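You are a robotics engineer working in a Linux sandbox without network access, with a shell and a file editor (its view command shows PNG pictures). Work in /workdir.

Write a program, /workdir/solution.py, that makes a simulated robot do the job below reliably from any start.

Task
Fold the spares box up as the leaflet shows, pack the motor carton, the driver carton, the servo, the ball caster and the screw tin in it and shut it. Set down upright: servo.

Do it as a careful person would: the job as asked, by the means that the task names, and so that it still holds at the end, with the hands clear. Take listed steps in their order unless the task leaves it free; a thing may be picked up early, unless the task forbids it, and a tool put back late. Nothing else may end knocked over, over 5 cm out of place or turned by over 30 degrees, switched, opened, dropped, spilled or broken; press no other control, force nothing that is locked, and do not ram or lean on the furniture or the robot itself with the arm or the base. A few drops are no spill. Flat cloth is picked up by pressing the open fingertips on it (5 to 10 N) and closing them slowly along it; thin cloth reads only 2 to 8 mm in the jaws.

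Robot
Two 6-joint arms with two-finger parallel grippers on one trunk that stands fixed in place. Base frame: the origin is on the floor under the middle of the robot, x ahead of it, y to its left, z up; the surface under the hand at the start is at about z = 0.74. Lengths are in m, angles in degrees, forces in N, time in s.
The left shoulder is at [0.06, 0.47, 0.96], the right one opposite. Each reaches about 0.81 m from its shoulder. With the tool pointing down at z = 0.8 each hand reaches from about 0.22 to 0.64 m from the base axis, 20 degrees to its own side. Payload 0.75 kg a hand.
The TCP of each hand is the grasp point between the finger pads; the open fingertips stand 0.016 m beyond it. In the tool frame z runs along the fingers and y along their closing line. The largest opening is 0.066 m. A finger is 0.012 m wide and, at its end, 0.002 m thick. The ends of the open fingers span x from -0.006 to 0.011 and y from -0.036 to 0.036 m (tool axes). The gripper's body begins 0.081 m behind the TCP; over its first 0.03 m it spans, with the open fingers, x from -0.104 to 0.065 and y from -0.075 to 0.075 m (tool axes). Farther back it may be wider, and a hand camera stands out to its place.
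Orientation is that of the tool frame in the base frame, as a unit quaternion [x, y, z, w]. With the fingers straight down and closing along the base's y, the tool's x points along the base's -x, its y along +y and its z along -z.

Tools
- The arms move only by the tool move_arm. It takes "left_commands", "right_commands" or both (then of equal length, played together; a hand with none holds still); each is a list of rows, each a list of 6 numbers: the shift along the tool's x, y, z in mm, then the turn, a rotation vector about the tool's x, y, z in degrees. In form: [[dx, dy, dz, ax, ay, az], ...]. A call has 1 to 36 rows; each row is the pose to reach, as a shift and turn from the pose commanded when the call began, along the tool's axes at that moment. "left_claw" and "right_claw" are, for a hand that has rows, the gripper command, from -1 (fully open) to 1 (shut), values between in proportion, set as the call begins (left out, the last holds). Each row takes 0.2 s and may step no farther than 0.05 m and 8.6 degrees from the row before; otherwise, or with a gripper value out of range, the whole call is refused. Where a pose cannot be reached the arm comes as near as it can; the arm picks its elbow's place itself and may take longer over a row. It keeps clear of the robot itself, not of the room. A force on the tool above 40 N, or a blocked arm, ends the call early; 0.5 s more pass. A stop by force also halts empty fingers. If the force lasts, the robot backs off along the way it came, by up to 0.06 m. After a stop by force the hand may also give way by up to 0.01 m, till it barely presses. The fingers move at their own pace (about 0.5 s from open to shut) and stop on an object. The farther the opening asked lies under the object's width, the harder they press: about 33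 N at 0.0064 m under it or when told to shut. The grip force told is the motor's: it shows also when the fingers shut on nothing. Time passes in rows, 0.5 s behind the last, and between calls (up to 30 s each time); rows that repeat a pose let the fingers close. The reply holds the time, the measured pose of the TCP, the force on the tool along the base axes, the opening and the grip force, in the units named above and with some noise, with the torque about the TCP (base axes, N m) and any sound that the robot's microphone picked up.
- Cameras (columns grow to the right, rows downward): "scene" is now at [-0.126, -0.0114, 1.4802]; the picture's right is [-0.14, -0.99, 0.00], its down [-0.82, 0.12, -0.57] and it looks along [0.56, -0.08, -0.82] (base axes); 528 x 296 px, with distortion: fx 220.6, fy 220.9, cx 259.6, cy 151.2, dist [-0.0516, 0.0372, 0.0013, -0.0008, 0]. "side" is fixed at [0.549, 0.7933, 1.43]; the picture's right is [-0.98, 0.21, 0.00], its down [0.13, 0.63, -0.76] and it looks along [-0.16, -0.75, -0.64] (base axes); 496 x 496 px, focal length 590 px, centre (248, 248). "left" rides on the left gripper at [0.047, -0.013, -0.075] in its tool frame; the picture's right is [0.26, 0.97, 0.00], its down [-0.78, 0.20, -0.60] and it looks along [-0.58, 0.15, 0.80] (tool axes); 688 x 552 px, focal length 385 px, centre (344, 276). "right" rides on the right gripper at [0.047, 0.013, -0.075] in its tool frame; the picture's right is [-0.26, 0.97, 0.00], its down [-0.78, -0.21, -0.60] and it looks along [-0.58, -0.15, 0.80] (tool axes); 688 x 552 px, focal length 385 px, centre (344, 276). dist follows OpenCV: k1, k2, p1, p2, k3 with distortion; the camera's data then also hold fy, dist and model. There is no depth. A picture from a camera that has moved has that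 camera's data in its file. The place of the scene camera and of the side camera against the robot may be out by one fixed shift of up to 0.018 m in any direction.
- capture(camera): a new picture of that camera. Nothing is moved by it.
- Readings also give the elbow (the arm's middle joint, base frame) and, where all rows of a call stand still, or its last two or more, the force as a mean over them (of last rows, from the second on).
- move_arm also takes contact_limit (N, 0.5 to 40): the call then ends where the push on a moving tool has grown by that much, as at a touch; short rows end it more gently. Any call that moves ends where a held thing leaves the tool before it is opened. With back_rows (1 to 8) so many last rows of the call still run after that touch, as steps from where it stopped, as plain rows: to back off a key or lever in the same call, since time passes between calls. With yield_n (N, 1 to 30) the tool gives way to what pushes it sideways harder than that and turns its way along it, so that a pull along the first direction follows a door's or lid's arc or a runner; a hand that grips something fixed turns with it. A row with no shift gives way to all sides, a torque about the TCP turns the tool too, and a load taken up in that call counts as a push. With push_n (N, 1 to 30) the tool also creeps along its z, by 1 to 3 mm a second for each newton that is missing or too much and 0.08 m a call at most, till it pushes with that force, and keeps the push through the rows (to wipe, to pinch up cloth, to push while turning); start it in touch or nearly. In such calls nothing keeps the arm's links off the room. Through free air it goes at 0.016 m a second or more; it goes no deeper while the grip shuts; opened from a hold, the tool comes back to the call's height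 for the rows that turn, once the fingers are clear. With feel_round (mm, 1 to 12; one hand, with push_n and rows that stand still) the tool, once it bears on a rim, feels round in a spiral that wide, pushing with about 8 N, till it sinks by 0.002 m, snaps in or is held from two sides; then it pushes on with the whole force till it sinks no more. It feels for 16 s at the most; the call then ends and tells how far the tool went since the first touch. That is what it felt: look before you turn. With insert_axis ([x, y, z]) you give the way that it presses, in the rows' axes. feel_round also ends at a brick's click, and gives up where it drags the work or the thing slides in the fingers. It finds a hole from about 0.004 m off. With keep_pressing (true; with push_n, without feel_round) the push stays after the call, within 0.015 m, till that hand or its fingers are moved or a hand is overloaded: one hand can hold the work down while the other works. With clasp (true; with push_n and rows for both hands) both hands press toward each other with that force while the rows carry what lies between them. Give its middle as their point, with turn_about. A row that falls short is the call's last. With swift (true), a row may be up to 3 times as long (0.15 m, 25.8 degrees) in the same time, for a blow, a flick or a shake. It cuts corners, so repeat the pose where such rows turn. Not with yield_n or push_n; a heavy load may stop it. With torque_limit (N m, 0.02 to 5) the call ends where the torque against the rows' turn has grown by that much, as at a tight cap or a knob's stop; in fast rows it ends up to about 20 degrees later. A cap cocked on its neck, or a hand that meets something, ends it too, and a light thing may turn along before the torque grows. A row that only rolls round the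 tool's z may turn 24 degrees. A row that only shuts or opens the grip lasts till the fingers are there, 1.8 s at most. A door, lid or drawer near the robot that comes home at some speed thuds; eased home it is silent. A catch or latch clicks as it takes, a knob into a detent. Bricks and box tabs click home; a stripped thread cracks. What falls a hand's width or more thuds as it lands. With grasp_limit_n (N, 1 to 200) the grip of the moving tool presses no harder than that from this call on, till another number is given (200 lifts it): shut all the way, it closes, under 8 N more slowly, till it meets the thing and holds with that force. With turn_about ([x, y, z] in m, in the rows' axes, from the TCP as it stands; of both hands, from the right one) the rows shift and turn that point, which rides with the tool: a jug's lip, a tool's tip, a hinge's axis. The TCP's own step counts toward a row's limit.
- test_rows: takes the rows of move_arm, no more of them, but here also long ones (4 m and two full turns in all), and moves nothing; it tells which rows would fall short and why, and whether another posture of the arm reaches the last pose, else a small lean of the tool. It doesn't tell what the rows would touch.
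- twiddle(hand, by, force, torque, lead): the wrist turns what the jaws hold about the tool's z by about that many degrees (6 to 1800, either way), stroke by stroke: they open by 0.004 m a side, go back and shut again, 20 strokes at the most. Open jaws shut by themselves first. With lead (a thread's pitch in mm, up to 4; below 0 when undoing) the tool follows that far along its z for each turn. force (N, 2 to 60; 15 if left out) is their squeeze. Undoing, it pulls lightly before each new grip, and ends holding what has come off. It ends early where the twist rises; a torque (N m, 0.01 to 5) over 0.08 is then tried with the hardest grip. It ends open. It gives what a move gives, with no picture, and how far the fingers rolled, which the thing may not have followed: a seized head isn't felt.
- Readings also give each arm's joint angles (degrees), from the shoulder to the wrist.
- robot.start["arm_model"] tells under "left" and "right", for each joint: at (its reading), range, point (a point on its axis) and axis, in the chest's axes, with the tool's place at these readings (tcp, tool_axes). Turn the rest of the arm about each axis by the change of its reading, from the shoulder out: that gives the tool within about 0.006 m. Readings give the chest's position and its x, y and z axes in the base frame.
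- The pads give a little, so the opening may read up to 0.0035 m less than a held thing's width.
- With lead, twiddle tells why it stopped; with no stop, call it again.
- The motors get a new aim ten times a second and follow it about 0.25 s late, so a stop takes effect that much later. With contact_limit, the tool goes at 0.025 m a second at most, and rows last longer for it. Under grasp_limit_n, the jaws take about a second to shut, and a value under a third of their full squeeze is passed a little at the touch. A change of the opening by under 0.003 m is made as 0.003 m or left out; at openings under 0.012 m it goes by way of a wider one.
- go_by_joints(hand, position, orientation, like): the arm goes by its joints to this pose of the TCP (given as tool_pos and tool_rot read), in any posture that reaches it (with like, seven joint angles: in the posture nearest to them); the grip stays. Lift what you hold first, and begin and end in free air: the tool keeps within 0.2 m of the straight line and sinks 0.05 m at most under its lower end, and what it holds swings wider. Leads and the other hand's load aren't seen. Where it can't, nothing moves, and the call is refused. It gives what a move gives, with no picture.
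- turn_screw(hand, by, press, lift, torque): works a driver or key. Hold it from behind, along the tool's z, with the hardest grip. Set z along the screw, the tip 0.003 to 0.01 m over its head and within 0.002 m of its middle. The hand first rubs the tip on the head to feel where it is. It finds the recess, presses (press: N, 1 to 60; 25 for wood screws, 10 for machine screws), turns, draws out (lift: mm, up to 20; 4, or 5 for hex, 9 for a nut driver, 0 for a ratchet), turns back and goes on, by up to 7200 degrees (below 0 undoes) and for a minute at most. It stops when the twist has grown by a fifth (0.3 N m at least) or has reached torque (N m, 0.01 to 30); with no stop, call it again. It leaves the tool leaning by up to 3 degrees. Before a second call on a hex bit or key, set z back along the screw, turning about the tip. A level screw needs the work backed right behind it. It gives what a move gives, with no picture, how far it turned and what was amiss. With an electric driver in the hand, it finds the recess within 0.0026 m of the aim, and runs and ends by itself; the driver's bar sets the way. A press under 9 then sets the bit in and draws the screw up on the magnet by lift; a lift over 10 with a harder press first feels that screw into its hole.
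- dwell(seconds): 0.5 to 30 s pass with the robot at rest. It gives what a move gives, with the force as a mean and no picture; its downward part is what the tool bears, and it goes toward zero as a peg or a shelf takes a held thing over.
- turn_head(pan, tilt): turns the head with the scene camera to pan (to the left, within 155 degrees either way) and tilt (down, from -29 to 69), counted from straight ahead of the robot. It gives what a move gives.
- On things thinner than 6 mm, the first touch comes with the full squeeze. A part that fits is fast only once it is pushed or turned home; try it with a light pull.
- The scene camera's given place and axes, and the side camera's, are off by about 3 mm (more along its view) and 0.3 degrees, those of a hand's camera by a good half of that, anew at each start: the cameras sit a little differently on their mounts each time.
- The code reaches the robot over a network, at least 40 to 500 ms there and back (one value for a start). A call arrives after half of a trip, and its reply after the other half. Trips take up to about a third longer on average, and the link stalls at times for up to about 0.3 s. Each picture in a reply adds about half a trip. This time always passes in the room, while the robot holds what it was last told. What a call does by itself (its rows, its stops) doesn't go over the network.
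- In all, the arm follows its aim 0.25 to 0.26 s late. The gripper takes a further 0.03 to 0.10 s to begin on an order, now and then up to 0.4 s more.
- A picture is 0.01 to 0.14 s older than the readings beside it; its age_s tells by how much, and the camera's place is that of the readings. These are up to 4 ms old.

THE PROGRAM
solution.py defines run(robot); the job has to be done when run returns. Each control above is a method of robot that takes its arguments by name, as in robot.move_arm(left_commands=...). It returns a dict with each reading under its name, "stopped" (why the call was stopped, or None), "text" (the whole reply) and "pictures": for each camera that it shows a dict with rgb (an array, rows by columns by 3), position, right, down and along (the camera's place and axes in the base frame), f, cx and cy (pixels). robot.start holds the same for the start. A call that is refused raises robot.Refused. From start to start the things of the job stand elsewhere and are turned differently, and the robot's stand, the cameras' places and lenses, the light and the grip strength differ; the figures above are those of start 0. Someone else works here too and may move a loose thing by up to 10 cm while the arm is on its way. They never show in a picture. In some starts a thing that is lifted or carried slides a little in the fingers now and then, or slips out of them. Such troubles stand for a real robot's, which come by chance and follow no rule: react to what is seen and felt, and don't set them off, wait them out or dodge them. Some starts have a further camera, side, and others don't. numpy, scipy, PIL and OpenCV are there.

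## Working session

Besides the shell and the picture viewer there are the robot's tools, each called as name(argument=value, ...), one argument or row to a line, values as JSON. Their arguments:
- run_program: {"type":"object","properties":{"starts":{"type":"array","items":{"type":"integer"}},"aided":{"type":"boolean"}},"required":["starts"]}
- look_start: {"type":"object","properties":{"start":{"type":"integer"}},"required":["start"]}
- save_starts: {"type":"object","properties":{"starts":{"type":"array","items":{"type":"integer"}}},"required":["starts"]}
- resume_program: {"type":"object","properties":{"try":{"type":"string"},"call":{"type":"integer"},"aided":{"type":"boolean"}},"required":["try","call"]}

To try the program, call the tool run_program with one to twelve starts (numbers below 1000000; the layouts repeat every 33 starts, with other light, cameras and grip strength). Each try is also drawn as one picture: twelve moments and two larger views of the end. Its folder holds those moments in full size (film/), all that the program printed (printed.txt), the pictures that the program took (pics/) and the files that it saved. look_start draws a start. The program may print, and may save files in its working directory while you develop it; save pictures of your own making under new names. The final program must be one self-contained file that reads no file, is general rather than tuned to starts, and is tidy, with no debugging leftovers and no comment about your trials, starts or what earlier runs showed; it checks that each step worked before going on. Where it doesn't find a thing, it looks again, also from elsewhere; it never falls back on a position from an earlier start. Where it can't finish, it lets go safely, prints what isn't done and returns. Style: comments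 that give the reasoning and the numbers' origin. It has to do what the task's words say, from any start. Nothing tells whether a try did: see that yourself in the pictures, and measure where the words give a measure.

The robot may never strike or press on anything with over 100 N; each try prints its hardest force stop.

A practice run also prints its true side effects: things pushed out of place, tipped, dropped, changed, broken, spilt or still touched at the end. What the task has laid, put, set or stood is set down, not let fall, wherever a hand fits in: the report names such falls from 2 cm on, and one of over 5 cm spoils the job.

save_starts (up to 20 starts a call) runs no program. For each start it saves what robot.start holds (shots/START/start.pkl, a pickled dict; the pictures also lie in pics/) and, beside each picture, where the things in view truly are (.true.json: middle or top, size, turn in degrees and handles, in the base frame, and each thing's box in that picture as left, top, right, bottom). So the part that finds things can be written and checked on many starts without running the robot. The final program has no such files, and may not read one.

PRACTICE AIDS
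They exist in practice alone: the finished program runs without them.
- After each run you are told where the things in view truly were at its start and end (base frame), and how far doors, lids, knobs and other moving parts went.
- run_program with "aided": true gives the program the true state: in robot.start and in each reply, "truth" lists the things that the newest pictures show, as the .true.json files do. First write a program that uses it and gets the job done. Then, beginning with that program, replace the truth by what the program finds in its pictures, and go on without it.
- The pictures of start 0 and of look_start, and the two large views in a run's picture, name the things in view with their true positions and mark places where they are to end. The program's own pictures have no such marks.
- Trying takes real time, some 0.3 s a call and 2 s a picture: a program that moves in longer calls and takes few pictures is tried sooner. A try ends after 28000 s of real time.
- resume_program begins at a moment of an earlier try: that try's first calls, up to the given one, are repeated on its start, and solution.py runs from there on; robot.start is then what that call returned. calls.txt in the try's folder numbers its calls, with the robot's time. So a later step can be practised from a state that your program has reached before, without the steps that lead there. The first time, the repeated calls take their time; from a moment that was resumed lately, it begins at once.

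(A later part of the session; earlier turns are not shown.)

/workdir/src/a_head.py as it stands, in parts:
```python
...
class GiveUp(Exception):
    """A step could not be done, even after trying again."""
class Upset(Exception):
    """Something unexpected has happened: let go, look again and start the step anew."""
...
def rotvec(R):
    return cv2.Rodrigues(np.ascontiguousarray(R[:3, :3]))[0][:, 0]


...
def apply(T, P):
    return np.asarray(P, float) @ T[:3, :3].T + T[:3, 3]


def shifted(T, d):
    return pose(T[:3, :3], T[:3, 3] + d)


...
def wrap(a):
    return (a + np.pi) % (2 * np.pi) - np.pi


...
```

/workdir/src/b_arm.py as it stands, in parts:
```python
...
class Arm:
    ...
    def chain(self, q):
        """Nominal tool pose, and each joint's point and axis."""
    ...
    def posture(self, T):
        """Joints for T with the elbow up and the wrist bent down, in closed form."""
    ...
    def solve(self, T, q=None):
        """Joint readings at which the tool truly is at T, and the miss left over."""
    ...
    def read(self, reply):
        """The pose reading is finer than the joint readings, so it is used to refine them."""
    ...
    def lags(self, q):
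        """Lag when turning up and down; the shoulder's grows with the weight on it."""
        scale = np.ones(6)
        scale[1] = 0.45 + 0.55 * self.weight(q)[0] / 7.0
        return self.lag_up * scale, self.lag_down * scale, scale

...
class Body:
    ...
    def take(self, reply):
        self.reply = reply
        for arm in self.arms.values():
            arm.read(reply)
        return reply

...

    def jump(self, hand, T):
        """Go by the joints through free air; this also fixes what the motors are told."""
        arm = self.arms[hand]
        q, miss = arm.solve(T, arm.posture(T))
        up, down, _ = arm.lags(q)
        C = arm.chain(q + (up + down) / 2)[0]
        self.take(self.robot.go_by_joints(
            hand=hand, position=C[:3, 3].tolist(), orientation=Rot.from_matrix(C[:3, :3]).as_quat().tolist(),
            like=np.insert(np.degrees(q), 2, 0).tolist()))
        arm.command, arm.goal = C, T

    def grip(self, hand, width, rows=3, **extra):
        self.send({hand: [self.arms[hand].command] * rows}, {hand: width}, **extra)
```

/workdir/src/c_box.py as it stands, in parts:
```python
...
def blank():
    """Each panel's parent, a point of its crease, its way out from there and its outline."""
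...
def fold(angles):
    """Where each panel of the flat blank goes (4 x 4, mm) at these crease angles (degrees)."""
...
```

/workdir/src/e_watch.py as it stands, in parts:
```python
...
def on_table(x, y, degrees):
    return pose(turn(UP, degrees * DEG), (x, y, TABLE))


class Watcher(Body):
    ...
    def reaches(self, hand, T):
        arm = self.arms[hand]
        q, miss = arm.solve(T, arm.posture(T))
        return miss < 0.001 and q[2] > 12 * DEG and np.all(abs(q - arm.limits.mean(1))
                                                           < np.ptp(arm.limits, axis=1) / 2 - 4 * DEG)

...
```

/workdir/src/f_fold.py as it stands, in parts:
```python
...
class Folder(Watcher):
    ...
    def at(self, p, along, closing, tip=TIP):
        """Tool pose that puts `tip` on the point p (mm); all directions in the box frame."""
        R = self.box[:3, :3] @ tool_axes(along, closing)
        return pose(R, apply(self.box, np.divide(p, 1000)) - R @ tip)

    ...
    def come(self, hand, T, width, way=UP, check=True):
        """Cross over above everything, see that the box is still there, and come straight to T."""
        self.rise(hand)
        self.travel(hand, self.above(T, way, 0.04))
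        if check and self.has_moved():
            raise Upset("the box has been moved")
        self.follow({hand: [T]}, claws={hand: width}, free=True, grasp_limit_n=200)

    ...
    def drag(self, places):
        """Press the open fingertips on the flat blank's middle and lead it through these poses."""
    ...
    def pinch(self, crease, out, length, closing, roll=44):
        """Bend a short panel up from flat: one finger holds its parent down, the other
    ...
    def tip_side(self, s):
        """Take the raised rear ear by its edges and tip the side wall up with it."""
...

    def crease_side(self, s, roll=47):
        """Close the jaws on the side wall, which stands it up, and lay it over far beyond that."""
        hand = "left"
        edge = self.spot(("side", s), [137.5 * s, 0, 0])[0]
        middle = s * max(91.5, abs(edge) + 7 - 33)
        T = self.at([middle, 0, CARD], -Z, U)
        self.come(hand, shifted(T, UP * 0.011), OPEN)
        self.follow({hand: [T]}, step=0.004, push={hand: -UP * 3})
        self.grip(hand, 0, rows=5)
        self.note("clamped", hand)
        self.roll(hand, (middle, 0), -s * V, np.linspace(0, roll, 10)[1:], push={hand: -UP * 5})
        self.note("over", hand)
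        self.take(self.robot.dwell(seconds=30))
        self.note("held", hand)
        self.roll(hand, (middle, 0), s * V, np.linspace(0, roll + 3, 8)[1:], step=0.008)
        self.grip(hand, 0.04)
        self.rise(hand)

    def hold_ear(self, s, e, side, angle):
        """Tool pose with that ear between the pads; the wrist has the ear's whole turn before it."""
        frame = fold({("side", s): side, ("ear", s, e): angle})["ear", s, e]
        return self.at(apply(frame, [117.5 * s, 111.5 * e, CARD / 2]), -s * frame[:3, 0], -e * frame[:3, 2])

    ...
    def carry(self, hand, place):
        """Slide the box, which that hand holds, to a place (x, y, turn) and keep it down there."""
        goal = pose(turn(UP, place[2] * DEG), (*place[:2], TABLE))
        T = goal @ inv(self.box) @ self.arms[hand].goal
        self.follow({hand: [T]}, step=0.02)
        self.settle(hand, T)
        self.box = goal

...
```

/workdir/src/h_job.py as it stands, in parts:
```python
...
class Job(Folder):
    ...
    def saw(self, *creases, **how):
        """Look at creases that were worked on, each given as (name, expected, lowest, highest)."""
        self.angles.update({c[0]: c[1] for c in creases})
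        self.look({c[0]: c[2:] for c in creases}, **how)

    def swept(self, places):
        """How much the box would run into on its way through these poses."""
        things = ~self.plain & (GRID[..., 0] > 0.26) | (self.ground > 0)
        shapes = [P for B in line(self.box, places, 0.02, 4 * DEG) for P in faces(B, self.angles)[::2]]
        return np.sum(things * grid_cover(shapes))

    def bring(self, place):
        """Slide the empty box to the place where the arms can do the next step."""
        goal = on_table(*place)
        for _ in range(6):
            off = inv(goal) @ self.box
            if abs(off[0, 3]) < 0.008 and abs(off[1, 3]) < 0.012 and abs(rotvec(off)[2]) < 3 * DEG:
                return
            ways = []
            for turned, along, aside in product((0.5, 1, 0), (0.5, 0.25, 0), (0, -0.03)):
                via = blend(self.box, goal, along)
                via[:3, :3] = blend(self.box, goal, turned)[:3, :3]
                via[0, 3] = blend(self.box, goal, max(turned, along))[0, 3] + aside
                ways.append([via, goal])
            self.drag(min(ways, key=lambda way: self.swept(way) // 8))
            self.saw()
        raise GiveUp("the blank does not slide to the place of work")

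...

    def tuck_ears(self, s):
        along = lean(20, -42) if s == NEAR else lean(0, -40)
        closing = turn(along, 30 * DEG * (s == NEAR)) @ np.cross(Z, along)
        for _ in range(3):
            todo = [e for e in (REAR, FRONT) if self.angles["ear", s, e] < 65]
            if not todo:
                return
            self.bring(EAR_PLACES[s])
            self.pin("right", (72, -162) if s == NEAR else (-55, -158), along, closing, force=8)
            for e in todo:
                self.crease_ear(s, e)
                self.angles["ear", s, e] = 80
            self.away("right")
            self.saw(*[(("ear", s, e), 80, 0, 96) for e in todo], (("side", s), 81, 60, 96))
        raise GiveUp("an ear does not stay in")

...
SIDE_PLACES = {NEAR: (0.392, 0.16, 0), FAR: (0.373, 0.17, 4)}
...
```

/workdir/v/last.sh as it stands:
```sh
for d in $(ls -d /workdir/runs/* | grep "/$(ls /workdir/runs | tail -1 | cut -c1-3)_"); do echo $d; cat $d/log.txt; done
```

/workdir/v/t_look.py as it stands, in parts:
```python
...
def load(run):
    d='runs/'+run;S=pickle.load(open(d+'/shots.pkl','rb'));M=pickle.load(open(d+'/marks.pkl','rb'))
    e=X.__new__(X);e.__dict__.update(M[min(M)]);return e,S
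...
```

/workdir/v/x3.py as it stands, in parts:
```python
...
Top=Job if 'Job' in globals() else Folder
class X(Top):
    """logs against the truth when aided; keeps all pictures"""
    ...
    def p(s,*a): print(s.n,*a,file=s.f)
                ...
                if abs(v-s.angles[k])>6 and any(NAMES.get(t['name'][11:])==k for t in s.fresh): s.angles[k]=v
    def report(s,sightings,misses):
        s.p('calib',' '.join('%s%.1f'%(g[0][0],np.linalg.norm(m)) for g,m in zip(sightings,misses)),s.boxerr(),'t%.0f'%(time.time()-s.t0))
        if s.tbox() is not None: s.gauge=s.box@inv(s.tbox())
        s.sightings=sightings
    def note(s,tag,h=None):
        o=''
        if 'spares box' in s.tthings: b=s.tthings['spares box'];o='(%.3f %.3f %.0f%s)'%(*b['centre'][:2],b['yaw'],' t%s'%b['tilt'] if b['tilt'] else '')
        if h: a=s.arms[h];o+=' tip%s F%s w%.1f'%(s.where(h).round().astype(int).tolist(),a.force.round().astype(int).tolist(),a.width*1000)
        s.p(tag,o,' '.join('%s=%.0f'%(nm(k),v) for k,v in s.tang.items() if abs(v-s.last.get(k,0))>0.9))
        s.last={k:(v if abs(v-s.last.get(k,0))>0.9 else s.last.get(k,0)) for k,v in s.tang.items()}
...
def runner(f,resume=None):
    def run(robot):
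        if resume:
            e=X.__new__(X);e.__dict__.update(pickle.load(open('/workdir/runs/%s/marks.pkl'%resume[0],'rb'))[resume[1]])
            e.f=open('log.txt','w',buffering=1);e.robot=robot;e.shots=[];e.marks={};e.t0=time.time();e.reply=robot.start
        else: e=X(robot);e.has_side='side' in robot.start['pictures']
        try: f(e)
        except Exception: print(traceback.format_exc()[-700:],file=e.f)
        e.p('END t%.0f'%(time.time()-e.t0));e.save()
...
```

run_program(
  starts=[20,25,30],
  aided=true,
)

```text
start 20: the program ran to its end; ended at 41 s after 25 calls; force stops 0; side effects: none; picture: runs/050_start20/film.png
truly, at the start (base frame, m): spares box middle [0.472, 0.04, 0.741], turned -3.0 degrees; motor carton middle [0.562, -0.17, 0.755], turned -73.0 degrees; spares box inside top [0.472, 0.042, 0.743], turned -3.0 degrees; driver carton middle [0.668, -0.192, 0.749], turned 0.0 degrees; servo middle [0.438, -0.186, 0.755], turned -21.0 degrees; ball caster middle [0.37, -0.187, 0.751], turned -179.0 degrees; screw tin middle [0.3, -0.182, 0.75], turned -163.0 degrees; red lead middle [0.455, -0.282, 0.743]; orange lead middle [0.455, -0.327, 0.743]; red plug middle [0.331, -0.28, 0.746], turned -90.0 degrees; orange plug middle [0.331, -0.325, 0.746], turned -90.0 degrees; yellow lead middle [0.455, -0.372, 0.743]; yellow plug middle [0.331, -0.37, 0.746], turned -90.0 degrees; green lead middle [0.455, -0.417, 0.743]; green plug middle [0.331, -0.415, 0.746], turned -90.0 degrees; red plug middle [0.579, -0.28, 0.746], turned -90.0 degrees
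truly, at the end (base frame, m): spares box middle [0.472, 0.04, 0.741], turned -3.0 degrees; motor carton middle [0.562, -0.17, 0.755], turned -73.0 degrees; spares box inside top [0.472, 0.042, 0.743], turned -3.0 degrees; driver carton middle [0.668, -0.192, 0.749], turned 0.0 degrees; servo middle [0.438, -0.186, 0.755], turned -21.0 degrees; ball caster middle [0.37, -0.187, 0.751], turned -179.0 degrees; screw tin middle [0.3, -0.182, 0.75], turned -163.0 degrees; spares box left back ear middle [0.363, 0.145, 0.741], turned to 0.0 degrees (shut 90.0, open 0.0); spares box left side middle [0.358, 0.046, 0.741], turned to 0.0 degrees (shut 90.0, open 0.0); spares box back wall middle [0.477, 0.139, 0.741], turned to -0.0 degrees (shut 90.0, open 0.0); spares box left lid wing middle [0.378, 0.241, 0.741], turned to 0.0 degrees (shut 90.0, open 0.0); spares box lid middle [0.482, 0.233, 0.741], turned to 0.0 degrees (shut 90.0, open 0.0); spares box left front ear middle [0.353, -0.056, 0.741], turned to -0.0 degrees (shut 90.0, open 0.0); spares box front wall middle [0.467, -0.059, 0.741], turned to -0.0 degrees (shut 90.0, open 0.0); spares box right back ear middle [0.591, 0.133, 0.741], turned to 0.0 degrees (shut 90.0, open 0.0); spares box lid flap middle [0.486, 0.323, 0.741], turned to 0.0 degrees (shut 90.0, open 0.0)
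truly, parts that move: spares box lid flap turns from 90 (shut) to 0 (open) degrees: 0 at the start, 0 to 0 on the way, 0 at the end; spares box back wall turns from 90 (shut) to 0 (open) degrees: -0 at the start, -0 to -0 on the way, -0 at the end; spares box left back ear turns from 90 (shut) to 0 (open) degrees: 0 at the start, 0 to 0 on the way, 0 at the end; spares box lid turns from 90 (shut) to 0 (open) degrees: 0 at the start, 0 to 0 on the way, 0 at the end; spares box left lid wing turns from 90 (shut) to 0 (open) degrees: 0 at the start, 0 to 0 on the way, 0 at the end; spares box left side turns from 90 (shut) to 0 (open) degrees: 0 at the start, 0 to 0 on the way, 0 at the end; spares box right lid wing turns from 90 (shut) to 0 (open) degrees: 0 at the start, 0 to 0 on the way, 0 at the end; spares box right back ear turns from 90 (shut) to 0 (open) degrees: 0 at the start, 0 to 0 on the way, 0 at the end

start 25: the program ran to its end; ended at 185 s after 142 calls; force stops 0; side effects: none; picture: runs/050_start25/film.png
truly, at the start (base frame, m): spares box middle [0.391, 0.063, 0.741], turned -27.0 degrees; motor carton middle [0.595, -0.227, 0.755], turned 42.0 degrees; spares box inside top [0.391, 0.064, 0.743], turned -27.0 degrees; driver carton middle [0.313, -0.236, 0.749], turned -15.0 degrees; servo middle [0.553, -0.144, 0.755], turned -54.0 degrees; ball caster middle [0.507, -0.235, 0.751], turned 51.0 degrees; screw tin middle [0.353, -0.162, 0.75], turned 46.0 degrees; spares box left side middle [0.288, 0.114, 0.741], turned to 0.0 degrees (shut 90.0, open 0.0); red lead middle [0.455, -0.332, 0.743]; spares box front wall middle [0.346, -0.026, 0.741], turned to -0.0 degrees (shut 90.0, open 0.0); spares box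 left front ear middle [0.243, 0.023, 0.741], turned to -0.0 degrees (shut 90.0, open 0.0); spares box back wall middle [0.435, 0.151, 0.741], turned to -0.0 degrees (shut 90.0, open 0.0); spares box wall top middle [0.334, -0.049, 0.741], turned to -0.0 degrees (shut 90.0, open 0.0); orange lead middle [0.455, -0.377, 0.743]; spares box left back ear middle [0.333, 0.202, 0.741], turned to 0.0 degrees (shut 90.0, open 0.0); red plug middle [0.331, -0.33, 0.746], turned -90.0 degrees
truly, at the end (base frame, m): spares box middle [0.393, 0.156, 0.741], turned -11.0 degrees; motor carton middle [0.595, -0.227, 0.755], turned 42.0 degrees; spares box inside top [0.393, 0.158, 0.743], turned -11.0 degrees; driver carton middle [0.313, -0.236, 0.749], turned -15.0 degrees; servo middle [0.553, -0.144, 0.755], turned -54.0 degrees; ball caster middle [0.507, -0.235, 0.751], turned 51.0 degrees; screw tin middle [0.353, -0.162, 0.75], turned 46.0 degrees; green plug middle [0.331, -0.465, 0.746], turned -90.0 degrees; spares box left lid wing middle [0.328, 0.368, 0.742], turned to 0.1 degrees (shut 90.0, open 0.0); yellow plug middle [0.331, -0.42, 0.746], turned -90.0 degrees; spares box lid middle [0.43, 0.346, 0.742], turned to -0.0 degrees (shut 90.0, open 0.0); spares box left back ear middle [0.3, 0.274, 0.742], turned to 0.5 degrees (shut 90.0, open 0.0); orange plug middle [0.331, -0.375, 0.746], turned -90.0 degrees; spares box lid flap middle [0.447, 0.434, 0.742], turned to 0.0 degrees (shut 90.0, open 0.0); green lead middle [0.455, -0.467, 0.743]; yellow lead middle [0.455, -0.422, 0.743]
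truly, parts that move: spares box left side turns from 90 (shut) to 0 (open) degrees: 0 at the start, 0 to 0.4 on the way, 0.4 at the end; spares box front wall turns from 90 (shut) to 0 (open) degrees: -0 at the start, -0 to 0.2 on the way, 0.2 at the end; spares box left front ear turns from 90 (shut) to 0 (open) degrees: -0 at the start, -0 to -0 on the way, -0 at the end; spares box back wall turns from 90 (shut) to 0 (open) degrees: -0 at the start, -0 to 0.1 on the way, 0 at the end; spares box wall top turns from 90 (shut) to 0 (open) degrees: -0 at the start, -0 to -0 on the way, 0 at the end; spares box left back ear turns from 90 (shut) to 0 (open) degrees: 0 at the start, 0 to 0.5 on the way, 0.5 at the end; spares box right front ear turns from 90 (shut) to 0 (open) degrees: -0 at the start, -0 to -0 on the way, -0 at the end; spares box left lid wing turns from 90 (shut) to 0 (open) degrees: 0 at the start, 0 to 0.1 on the way, 0.1 at the end

start 30: the program ran to its end; ended at 336 s after 198 calls; force stops 0; side effects: none; picture: runs/050_start30/film.png
truly, at the start (base frame, m): spares box middle [0.416, -0.039, 0.741], turned 6.0 degrees; motor carton middle [0.556, -0.265, 0.755], turned 115.0 degrees; spares box inside top [0.416, -0.037, 0.743], turned 6.0 degrees; driver carton middle [0.462, -0.276, 0.749], turned 13.0 degrees; servo middle [0.66, -0.171, 0.755], turned 114.0 degrees; ball caster middle [0.66, -0.259, 0.751], turned 177.0 degrees; screw tin middle [0.301, -0.25, 0.75], turned -87.0 degrees; red plug middle [0.331, -0.38, 0.746], turned -90.0 degrees; orange plug middle [0.331, -0.425, 0.746], turned -90.0 degrees; red lead middle [0.455, -0.382, 0.743]; yellow plug middle [0.331, -0.47, 0.746], turned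 -90.0 degrees; orange lead middle [0.455, -0.427, 0.743]; green plug middle [0.331, -0.515, 0.746], turned -90.0 degrees; yellow lead middle [0.455, -0.472, 0.743]; spares box left back ear middle [0.293, 0.048, 0.741], turned to 0.0 degrees (shut 90.0, open 0.0); spares box inner wall middle [0.431, -0.189, 0.741], turned to 0.0 degrees (shut 90.0, open 0.0)
truly, at the end (base frame, m): spares box middle [0.399, 0.16, 0.741], turned 8.0 degrees; motor carton middle [0.556, -0.265, 0.755], turned 115.0 degrees; spares box inside top [0.399, 0.161, 0.743], turned 8.0 degrees; driver carton middle [0.462, -0.276, 0.749], turned 13.0 degrees; servo middle [0.66, -0.171, 0.755], turned 114.0 degrees; ball caster middle [0.66, -0.259, 0.751], turned 177.0 degrees; screw tin middle [0.301, -0.25, 0.75], turned -87.0 degrees; green plug middle [0.331, -0.515, 0.746], turned -90.0 degrees; yellow plug middle [0.331, -0.47, 0.746], turned -90.0 degrees; spares box lid middle [0.371, 0.351, 0.742], turned to -0.0 degrees (shut 90.0, open 0.0); orange plug middle [0.331, -0.425, 0.746], turned -90.0 degrees; spares box lid flap middle [0.358, 0.439, 0.742], turned to 0.0 degrees (shut 90.0, open 0.0); spares box left lid wing middle [0.268, 0.339, 0.742], turned to 0.1 degrees (shut 90.0, open 0.0); red plug middle [0.331, -0.38, 0.746], turned -90.0 degrees; spares box left back ear middle [0.285, 0.242, 0.763], turned to 17.1 degrees (shut 90.0, open 0.0); green lead middle [0.455, -0.517, 0.743]
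truly, parts that move: spares box left back ear turns from 90 (shut) to 0 (open) degrees: 0 at the start, 0 to 50.5 on the way, 17.1 at the end; spares box inner wall turns from 90 (shut) to 0 (open) degrees: 0 at the start, 0 to 0 on the way, 0 at the end; spares box left front ear turns from 90 (shut) to 0 (open) degrees: -0 at the start, -0 to 0.2 on the way, 0.2 at the end; spares box back wall turns from 90 (shut) to 0 (open) degrees: -0 at the start, -0 to 3.6 on the way, 0 at the end; spares box lid turns from 90 (shut) to 0 (open) degrees: 0 at the start, -0.2 to 0.1 on the way, -0 at the end; spares box right back ear turns from 90 (shut) to 0 (open) degrees: 0 at the start, 0 to 3.3 on the way, 1 at the end; spares box left lid wing turns from 90 (shut) to 0 (open) degrees: 0 at the start, 0 to 0.1 on the way, 0.1 at the end; spares box right lid wing turns from 90 (shut) to 0 (open) degrees: 0 at the start, 0 to 0 on the way, 0 at the end
```

```bash
cd /workdir; sed -i 's/print(traceback.format_exc()\[-700:\],file=e.f)/print(" | ".join(l.strip()[-60:] for l in traceback.format_exc().split("\\n") if "File" in l and "src" in l)[-300:],traceback.format_exc().strip().split("\\n")[-1][:300],file=e.f)/' v/x3.py; sh v/last.sh | cut -c1-200
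```

```text
/workdir/runs/050_start20
~~^^^^^^^^^
  File "/workdir/src/b_arm.py", line 283, in jump
    self.take(self.robot.go_by_joints(
              ~~~~~~~~~~~~~~~~~~~~~~~^
        hand=hand, position=C[:3, 3].tolist(), orientation=Rot.from_matrix(C[:3, :3]).as_quat().tolist(),
        ^^^^^^^^^^^^^^^^^^^^^^^^^^^^^^^^^^^^^^^^^^^^^^^^^^^^^^^^^^^^^^^^^^^^^^^^^^^^^^^^^^^^^^^^^^^^^^^^^
        like=np.insert(np.degrees(q), 2, 0).tolist()))
        ^^^^^^^^^^^^^^^^^^^^^^^^^^^^^^^^^^^^^^^^^^^^^
           ~~~~~~~~~~~~^^
Refused: it found no way there; nothing moved

24 END t25
/workdir/runs/050_start25
74 calib s0.6 l4.3 l6.0 l1.4 l2.0 l0.9 l3.1 l2.2 l3.2 l3.1 l2.3 l1.6 r2.7 r2.9 r2.4 r2.3 r1.9 r2.6 r5.5 r3.0 r2.9 r1.4 r3.2 err(-1.3 -0.7 0.4) t70
76 MARK calibrated t72
87 look err(1.3 0.8 0.2)  (0.381 0.153 -14)
98 look err(1.6 0.3 -0.4)  (0.387 0.159 -13)
109 look err(1.1 0.8 -0.0)  (0.393 0.154 -13)
120 look err(1.7 0.5 -0.3)  (0.387 0.159 -12)
131 look err(1.6 0.9 -0.9)  (0.388 0.160 -11)
142 look err(1.5 0.4 -0.3)  (0.392 0.156 -11)
Traceback (most recent call last):
  File "/workdir/v/x3.py", line 72, in run
    try: f(e)
         ~^^^
  File "solution.py", line 6, in job
    for s in (NEAR,FAR): e.raise_side(s);e.mark('side')
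                         ~~~~~~~~~~~~^^^
  File "/workdir/src/h_job.py", line 42, in raise_side
    self.bring(SIDE_PLACES[s])
    ~~~~~~~~~~^^^^^^^^^^^^^^^^
  File "/workdir/src/h_job.py", line 34, in bring
    raise GiveUp("the blank does not slide to the place of work")
dev.GiveUp: the blank does not slide to the place of work

142 END t129
/workdir/runs/050_start30
74 calib s0.3 l3.9 l4.0 l1.0 l2.8 l2.0 l1.6 l2.4 l1.6 l2.0 l2.9 l1.9 r2.1 r5.4 r2.0 r3.5 r2.1 r2.7 r2.4 r6.8 r3.0 r5.6 r2.3 err(2.1 -1.9 -0.3) t76
76 MARK calibrated t77
87 look err(-1.4 -0.3 0.6)  (0.396 0.155 2)
92 down [-115.7   65.6    2.9] [-115.9  131.2   -0.2] (0.394 0.157 2) 
93 shut [-115.7   69.3    2.6] [-116.   131.2   -0.2] (0.393 0.159 2) 
96 pinched (0.393 0.159 2) tip[-116, 90, 22] F[-6, 16, 24] w55.8 nBE=50
97 # stopped in row 2 (left hand): the held thing left the tool; the commanded pose is now the measured one
103 look err(-1.6 -0.4 0.9) nBE=22/22 (0.397 0.153 3)
109 ear grip (0.395 0.155 2) tip[-115, 97, 5] F[0, 1, 0] w38.2 nBE=22
111 tipped (0.394 0.154 2) tip[-103, 96, 22] F[-12, 6, 11] w38.2 nS=54
118 look err(-2.0 -1.0 0.8) nS=27/26 nBE=22/22 (0.398 0.152 2)
123 ear grip (0.401 0.160 5) tip[-108, 95, 5] F[2, -2, 0] w34.8 nBE=19 nS=27
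125 tipped (0.409 0.171 11) tip[-97, 96, 18] F[-8, 6, 14] w32.8 nBE=18 nS=84
126 # stopped in row 9 (left hand): the held thing left the tool; the commanded pose is now the measured one
132 look err(-1.8 -0.4 0.9) nS=49/48 nBE=17/17 (0.409 0.168 12)
143 look err(-1.9 -0.5 0.3)  (0.398 0.160 10)
154 look err(-2.1 -0.9 0.1)  (0.400 0.157 9)
165 look err(-1.8 -1.0 0.1)  (0.400 0.158 9)
176 look err(-1.5 -0.5 0.8)  (0.401 0.157 9)
187 look err(-2.0 -0.9 0.8)  (0.401 0.156 8)
198 look err(-1.8 -1.0 0.7)  (0.401 0.157 8)
Traceback (most recent call last):
  File "/workdir/v/x3.py", line 72, in run
    try: f(e)
         ~^^^
  File "solution.py", line 6, in job
    for s in (NEAR,FAR): e.raise_side(s);e.mark('side')
                         ~~~~~~~~~~~~^^^
  File "/workdir/src/h_job.py", line 42, in raise_side
    self.bring(SIDE_PLACES[s])
    ~~~~~~~~~~^^^^^^^^^^^^^^^^
  File "/workdir/src/h_job.py", line 34, in bring
    raise GiveUp("the blank does not slide to the place of work")
dev.GiveUp: the blank does not slide to the place of work

198 END t216
```

```bash
cd /workdir
python - <<'E'
s=open('src/b_arm.py').read()
a=s.index('    def jump(self');b=s.index('    def grip(self')
s=s[:a]+'''    def jump(self, hand, T):
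        """Go by the joints through free air; this also fixes what the motors are told."""
        arm = self.arms[hand]
        self.swing(hand, arm.solve(T, arm.posture(T))[0])
        arm.goal = T

    def swing(self, hand, q, depth=3):
        arm = self.arms[hand]
        up, down, _ = arm.lags(q)
        C = arm.chain(q + (up + down) / 2)[0]
        try:
            self.take(self.robot.go_by_joints(hand=hand, position=C[:3, 3].tolist(),
                                              orientation=Rot.from_matrix(C[:3, :3]).as_quat().tolist(),
                                              like=np.insert(np.degrees(q), 2, 0).tolist()))
        except self.robot.Refused as refusal:
            # A wide swing is refused; its halves stay nearer to their straight lines.
            if not depth:
                raise Upset(f"the {hand} arm finds no way") from refusal
            self.swing(hand, (arm.q + q) / 2, depth - 1)
            return self.swing(hand, q, depth - 1)
        arm.command = C

'''+s[b:]
open('src/b_arm.py','w').write(s)

s=open('src/f_fold.py').read()
s=s.replace('''    def hold_ear(self''','''    def haul(self, place):
        """Take a standing side wall between the pads, which squares the box to them, and slide it."""
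        goal = on_table(*place)
        for hand, s, du in product(HANDS, (FAR, NEAR), (0, 30, 55)):
            wall = fold(self.angles)["side", s]
            side = self.arms[hand].side
            T = self.at(apply(wall, [112 * s, 20 * side, CARD / 2]),
                        -s * wall[:3, 0] - np.tan(du * DEG) * side * V, side * -s * wall[:3, 2])
            if self.angles["side", s] > 65 and all(self.reaches(hand, B @ inv(self.box) @ shifted(T, UP * z))
                                                   for B in (self.box, goal) for z in (0, 0.06)):
                self.come(hand, T, 0.036)
                self.grip(hand, 0)
                self.carry(hand, place)
                self.grip(hand, 0.024)
                return True
        return False

    def hold_ear(self''')
s=s.replace('''    def crease_side(self, s, roll=47):''','''    def crease_side(self, s, place, roll=47):''')
s=s.replace('''        self.note("clamped", hand)
''','''        self.note("clamped", hand)
        self.carry(hand, place)
''')
open('src/f_fold.py','w').write(s)

s=open('src/h_job.py').read()
a=s.index('    def bring(self');b=s.index('    def tuck_ears(self')
s=s[:a]+'''    def way_to(self, place):
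        """Poses for dragging the blank. Under the fingertips it turns by only about a degree
        per centimetre that it slides, so it is led to and fro where the way is too short."""
        x, y, yaw = place
        start, left = self.box[:2, 3], wrap(yaw * DEG - rotvec(self.box)[2])
        ways = []
        for aside, stroke, count in product((0, -0.025), (0, 0.04, 0.08, 0.12), (1, 2)):
            stops = np.array([start, (min(start[0], x) + aside, start[1]),
                              *[(x + aside, y + stroke), (x + aside, y)] * count, (x, y)])
            run = np.cumsum(np.linalg.norm(np.diff(stops, axis=0), axis=1))
            undone = np.sign(left) * np.maximum(abs(left) - 1.5 * run, 0) / DEG
            way = [on_table(*p, yaw - a) for p, a in zip(stops[1:], undone)]
            ways.append((self.swept(way) + 5 * abs(undone[-1]) + 20 * run[-1], way))
        return min(ways, key=lambda w: w[0])[1]

    def bring(self, place, slack=1):
        """Slide the empty box to the place where the arms can do the next step."""
        for _ in range(6):
            off = inv(on_table(*place)) @ self.box
            if np.all(abs(np.r_[off[:2, 3], rotvec(off)[2]]) < slack * np.array([0.008, 0.012, 3.5 * DEG])):
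                return
            if not self.haul(place):
                self.drag(self.way_to(place))
            self.saw()
        raise GiveUp("the box does not slide to the place of work")

    def raise_side(self, s):
        side, ear, place = ("side", s), ("ear", s, REAR), SIDE_PLACES[s]
        for _ in range(7):
            angle, bent = self.angles[side], self.angles[ear]
            if angle > 72:
                return
            if angle > 35:
                self.bring(place, 4)
                self.crease_side(s, place)
                self.saw((side, 80, angle - 8, 96), (ear, bent, 0, 44), far=s == FAR)
            elif bent < 12 and angle < 12:
                self.bring(place)
                self.pinch((115.5 * s, 73.5), V, 52.7, -s * V)
                self.saw((ear, 20, 0, 36), far=s == FAR)
            else:
                self.bring(place, 2)
                self.saw((side, self.tip_side(s), angle - 4, 84), (ear, bent, 0, 44), far=s == FAR)
        raise GiveUp("a side wall does not stay up")

'''+s[b:]
open('src/h_job.py','w').write(s)
s=open('v/x3.py').read()
s=s.replace("    def report(s,","    def swing(s,h,q,depth=3):\n        if depth<3: s.p('split',h,depth)\n        Top.swing(s,h,q,depth)\n    def report(s,")
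open('v/x3.py','w').write(s)
E
python - <<'E'
import sys;sys.path.insert(0,'/workdir/v')
from x3 import *
M=pickle.load(open('runs/050_start25/marks.pkl','rb'));e=X.__new__(X);e.__dict__.update(M[min(M)])
t=time.time()
for B in e.way_to(SIDE_PLACES[NEAR]): print(B[:2,3],rotvec(B)[2]/DEG)
print(time.time()-t)
E
```

```text
[0.389 0.063] -26.52723899009756
[0.392 0.28 ] -7.873566044330825
[0.392 0.16 ] 0.0
[0.392 0.16 ] 0.0
0.25404834747314453
```

run_program(
  starts=[20,25,30],
  aided=true,
)

```text
start 20: the program ran to its end; ended at 1080 s after 459 calls; force stops 0; side effects: none; picture: runs/051_start20/film.png
truly, at the start (base frame, m): spares box middle [0.472, 0.04, 0.741], turned -3.0 degrees; motor carton middle [0.562, -0.17, 0.755], turned -73.0 degrees; spares box inside top [0.472, 0.042, 0.743], turned -3.0 degrees; driver carton middle [0.668, -0.192, 0.749], turned 0.0 degrees; servo middle [0.438, -0.186, 0.755], turned -21.0 degrees; ball caster middle [0.37, -0.187, 0.751], turned -179.0 degrees; screw tin middle [0.3, -0.182, 0.75], turned -163.0 degrees; red lead middle [0.455, -0.282, 0.743]; orange lead middle [0.455, -0.327, 0.743]; red plug middle [0.331, -0.28, 0.746], turned -90.0 degrees; orange plug middle [0.331, -0.325, 0.746], turned -90.0 degrees; yellow lead middle [0.455, -0.372, 0.743]; yellow plug middle [0.331, -0.37, 0.746], turned -90.0 degrees; green lead middle [0.455, -0.417, 0.743]; green plug middle [0.331, -0.415, 0.746], turned -90.0 degrees; red plug middle [0.579, -0.28, 0.746], turned -90.0 degrees
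truly, at the end (base frame, m): spares box middle [0.374, 0.057, 0.741], turned -6.0 degrees; motor carton middle [0.562, -0.17, 0.755], turned -73.0 degrees; spares box inside top [0.374, 0.059, 0.743], turned -6.0 degrees; driver carton middle [0.668, -0.192, 0.749], turned 0.0 degrees; servo middle [0.438, -0.186, 0.755], turned -21.0 degrees; ball caster middle [0.37, -0.187, 0.751], turned -179.0 degrees; screw tin middle [0.3, -0.182, 0.75], turned -163.0 degrees; spares box lid flap middle [0.4, 0.285, 0.866], turned to 61.2 degrees (shut 90.0, open 0.0); spares box left lid wing middle [0.305, 0.232, 0.823], turned to 87.0 degrees (shut 90.0, open 0.0); spares box lid middle [0.393, 0.229, 0.807], turned to 2.4 degrees (shut 90.0, open 0.0); spares box right lid wing middle [0.48, 0.212, 0.823], turned to 85.4 degrees (shut 90.0, open 0.0); green plug middle [0.331, -0.415, 0.746], turned -90.0 degrees; spares box left back ear middle [0.314, 0.14, 0.767], turned to 83.8 degrees (shut 90.0, open 0.0); spares box back wall middle [0.385, 0.152, 0.754], turned to 32.8 degrees (shut 90.0, open 0.0); yellow plug middle [0.331, -0.37, 0.746], turned -90.0 degrees; green lead middle [0.455, -0.417, 0.743]
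truly, parts that move: spares box lid flap turns from 90 (shut) to 0 (open) degrees: 0 at the start, -14.5 to 103.9 on the way, 61.2 at the end; spares box back wall turns from 90 (shut) to 0 (open) degrees: -0 at the start, -6.6 to 80.8 on the way, 32.8 at the end; spares box left back ear turns from 90 (shut) to 0 (open) degrees: 0 at the start, 0 to 142 on the way, 83.8 at the end; spares box lid turns from 90 (shut) to 0 (open) degrees: 0 at the start, -1.8 to 5.2 on the way, 2.4 at the end; spares box left lid wing turns from 90 (shut) to 0 (open) degrees: 0 at the start, -0.1 to 145.8 on the way, 87 at the end; spares box left side turns from 90 (shut) to 0 (open) degrees: 0 at the start, -0.1 to 133.4 on the way, 83.6 at the end; spares box right lid wing turns from 90 (shut) to 0 (open) degrees: 0 at the start, 0 to 143.3 on the way, 85.4 at the end; spares box right back ear turns from 90 (shut) to 0 (open) degrees: 0 at the start, 0 to 142.1 on the way, 84.1 at the end

start 25: the program ran to its end; ended at 723 s after 355 calls; force stops 0; side effects: none; picture: runs/051_start25/film.png
truly, at the start (base frame, m): spares box middle [0.391, 0.063, 0.741], turned -27.0 degrees; motor carton middle [0.595, -0.227, 0.755], turned 42.0 degrees; spares box inside top [0.391, 0.064, 0.743], turned -27.0 degrees; driver carton middle [0.313, -0.236, 0.749], turned -15.0 degrees; servo middle [0.553, -0.144, 0.755], turned -54.0 degrees; ball caster middle [0.507, -0.235, 0.751], turned 51.0 degrees; screw tin middle [0.353, -0.162, 0.75], turned 46.0 degrees; spares box left side middle [0.288, 0.114, 0.741], turned to 0.0 degrees (shut 90.0, open 0.0); red lead middle [0.455, -0.332, 0.743]; spares box front wall middle [0.346, -0.026, 0.741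], turned to -0.0 degrees (shut 90.0, open 0.0); spares box left front ear middle [0.243, 0.023, 0.741], turned to -0.0 degrees (shut 90.0, open 0.0); spares box back wall middle [0.435, 0.151, 0.741], turned to -0.0 degrees (shut 90.0, open 0.0); spares box wall top middle [0.334, -0.049, 0.741], turned to -0.0 degrees (shut 90.0, open 0.0); orange lead middle [0.455, -0.377, 0.743]; spares box left back ear middle [0.333, 0.202, 0.741], turned to 0.0 degrees (shut 90.0, open 0.0); red plug middle [0.331, -0.33, 0.746], turned -90.0 degrees
truly, at the end (base frame, m): spares box middle [0.389, 0.169, 0.742], turned -3.0 degrees; motor carton middle [0.595, -0.227, 0.755], turned 42.0 degrees; spares box inside top [0.389, 0.171, 0.743], turned -3.0 degrees; driver carton middle [0.313, -0.236, 0.749], turned -15.0 degrees; servo middle [0.553, -0.144, 0.755], turned -54.0 degrees; ball caster middle [0.507, -0.235, 0.751], turned 51.0 degrees; screw tin middle [0.353, -0.162, 0.75], turned 46.0 degrees; spares box left side middle [0.293, 0.174, 0.764], turned to 78.0 degrees (shut 90.0, open 0.0); spares box left back ear middle [0.322, 0.249, 0.769], turned to 84.4 degrees (shut 90.0, open 0.0); spares box left front ear middle [0.316, 0.096, 0.769], turned to 82.9 degrees (shut 90.0, open 0.0); spares box back wall middle [0.394, 0.268, 0.742], turned to 0.0 degrees (shut 90.0, open 0.0); spares box front wall middle [0.383, 0.071, 0.749], turned to 19.9 degrees (shut 90.0, open 0.0); spares box right back ear middle [0.465, 0.242, 0.769], turned to 80.5 degrees (shut 90.0, open 0.0); spares box wall top middle [0.382, 0.047, 0.758], turned to 1.3 degrees (shut 90.0, open 0.0); spares box left lid wing middle [0.296, 0.371, 0.742], turned to 0.3 degrees (shut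 90.0, open 0.0); spares box right front ear middle [0.453, 0.087, 0.769], turned to 79.3 degrees (shut 90.0, open 0.0)
truly, parts that move: spares box left side turns from 90 (shut) to 0 (open) degrees: 0 at the start, -0.1 to 130.7 on the way, 78 at the end; spares box front wall turns from 90 (shut) to 0 (open) degrees: -0 at the start, -0.9 to 38.5 on the way, 19.9 at the end; spares box left front ear turns from 90 (shut) to 0 (open) degrees: -0 at the start, -1.3 to 140.5 on the way, 82.9 at the end; spares box back wall turns from 90 (shut) to 0 (open) degrees: -0 at the start, -1.3 to 3.9 on the way, 0 at the end; spares box wall top turns from 90 (shut) to 0 (open) degrees: -0 at the start, -0.1 to 1.3 on the way, 1.3 at the end; spares box left back ear turns from 90 (shut) to 0 (open) degrees: 0 at the start, 0 to 141.4 on the way, 84.4 at the end; spares box right front ear turns from 90 (shut) to 0 (open) degrees: -0 at the start, -1.8 to 141.2 on the way, 79.3 at the end; spares box left lid wing turns from 90 (shut) to 0 (open) degrees: 0 at the start, 0 to 0.4 on the way, 0.3 at the end

start 30: the program ran to its end; ended at 1037 s after 441 calls; force stops 1, the hardest at 40 N; side effects: none; picture: runs/051_start30/film.png
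truly, at the start (base frame, m): spares box middle [0.416, -0.039, 0.741], turned 6.0 degrees; motor carton middle [0.556, -0.265, 0.755], turned 115.0 degrees; spares box inside top [0.416, -0.037, 0.743], turned 6.0 degrees; driver carton middle [0.462, -0.276, 0.749], turned 13.0 degrees; servo middle [0.66, -0.171, 0.755], turned 114.0 degrees; ball caster middle [0.66, -0.259, 0.751], turned 177.0 degrees; screw tin middle [0.301, -0.25, 0.75], turned -87.0 degrees; red plug middle [0.331, -0.38, 0.746], turned -90.0 degrees; orange plug middle [0.331, -0.425, 0.746], turned -90.0 degrees; red lead middle [0.455, -0.382, 0.743]; yellow plug middle [0.331, -0.47, 0.746], turned -90.0 degrees; orange lead middle [0.455, -0.427, 0.743]; green plug middle [0.331, -0.515, 0.746], turned -90.0 degrees; yellow lead middle [0.455, -0.472, 0.743]; spares box left back ear middle [0.293, 0.048, 0.741], turned to 0.0 degrees (shut 90.0, open 0.0); spares box inner wall middle [0.431, -0.189, 0.741], turned to 0.0 degrees (shut 90.0, open 0.0)
truly, at the end (base frame, m): spares box middle [0.439, 0.08, 0.741], turned -25.0 degrees; motor carton middle [0.556, -0.265, 0.755], turned 115.0 degrees; spares box inside top [0.44, 0.081, 0.743], turned -25.0 degrees; driver carton middle [0.462, -0.276, 0.749], turned 13.0 degrees; servo middle [0.66, -0.171, 0.755], turned 114.0 degrees; ball caster middle [0.66, -0.259, 0.751], turned 177.0 degrees; screw tin middle [0.301, -0.25, 0.75], turned -87.0 degrees; spares box lid flap middle [0.536, 0.292, 0.875], turned to -1.1 degrees (shut 90.0, open 0.0); spares box lid middle [0.508, 0.23, 0.817], turned to -0.3 degrees (shut 90.0, open 0.0); spares box right lid wing middle [0.603, 0.188, 0.819], turned to 1.2 degrees (shut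 90.0, open 0.0); spares box left lid wing middle [0.414, 0.273, 0.822], turned to 11.8 degrees (shut 90.0, open 0.0); green plug middle [0.331, -0.515, 0.746], turned -90.0 degrees; yellow plug middle [0.331, -0.47, 0.746], turned -90.0 degrees; orange plug middle [0.331, -0.425, 0.746], turned -90.0 degrees; red plug middle [0.331, -0.38, 0.746], turned -90.0 degrees; green lead middle [0.455, -0.517, 0.743]
truly, parts that move: spares box left back ear turns from 90 (shut) to 0 (open) degrees: 0 at the start, 0 to 141.3 on the way, 83.5 at the end; spares box inner wall turns from 90 (shut) to 0 (open) degrees: 0 at the start, 0 to 109.6 on the way, 51.8 at the end; spares box left front ear turns from 90 (shut) to 0 (open) degrees: -0 at the start, -1.3 to 141 on the way, 84 at the end; spares box back wall turns from 90 (shut) to 0 (open) degrees: -0 at the start, -1.3 to 84 on the way, 84 at the end; spares box lid turns from 90 (shut) to 0 (open) degrees: 0 at the start, -8 to 0.6 on the way, -0.3 at the end; spares box right back ear turns from 90 (shut) to 0 (open) degrees: 0 at the start, 0 to 142.4 on the way, 84.2 at the end; spares box left lid wing turns from 90 (shut) to 0 (open) degrees: 0 at the start, 0 to 24.6 on the way, 11.8 at the end; spares box right lid wing turns from 90 (shut) to 0 (open) degrees: 0 at the start, 0 to 1.2 on the way, 1.2 at the end
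```

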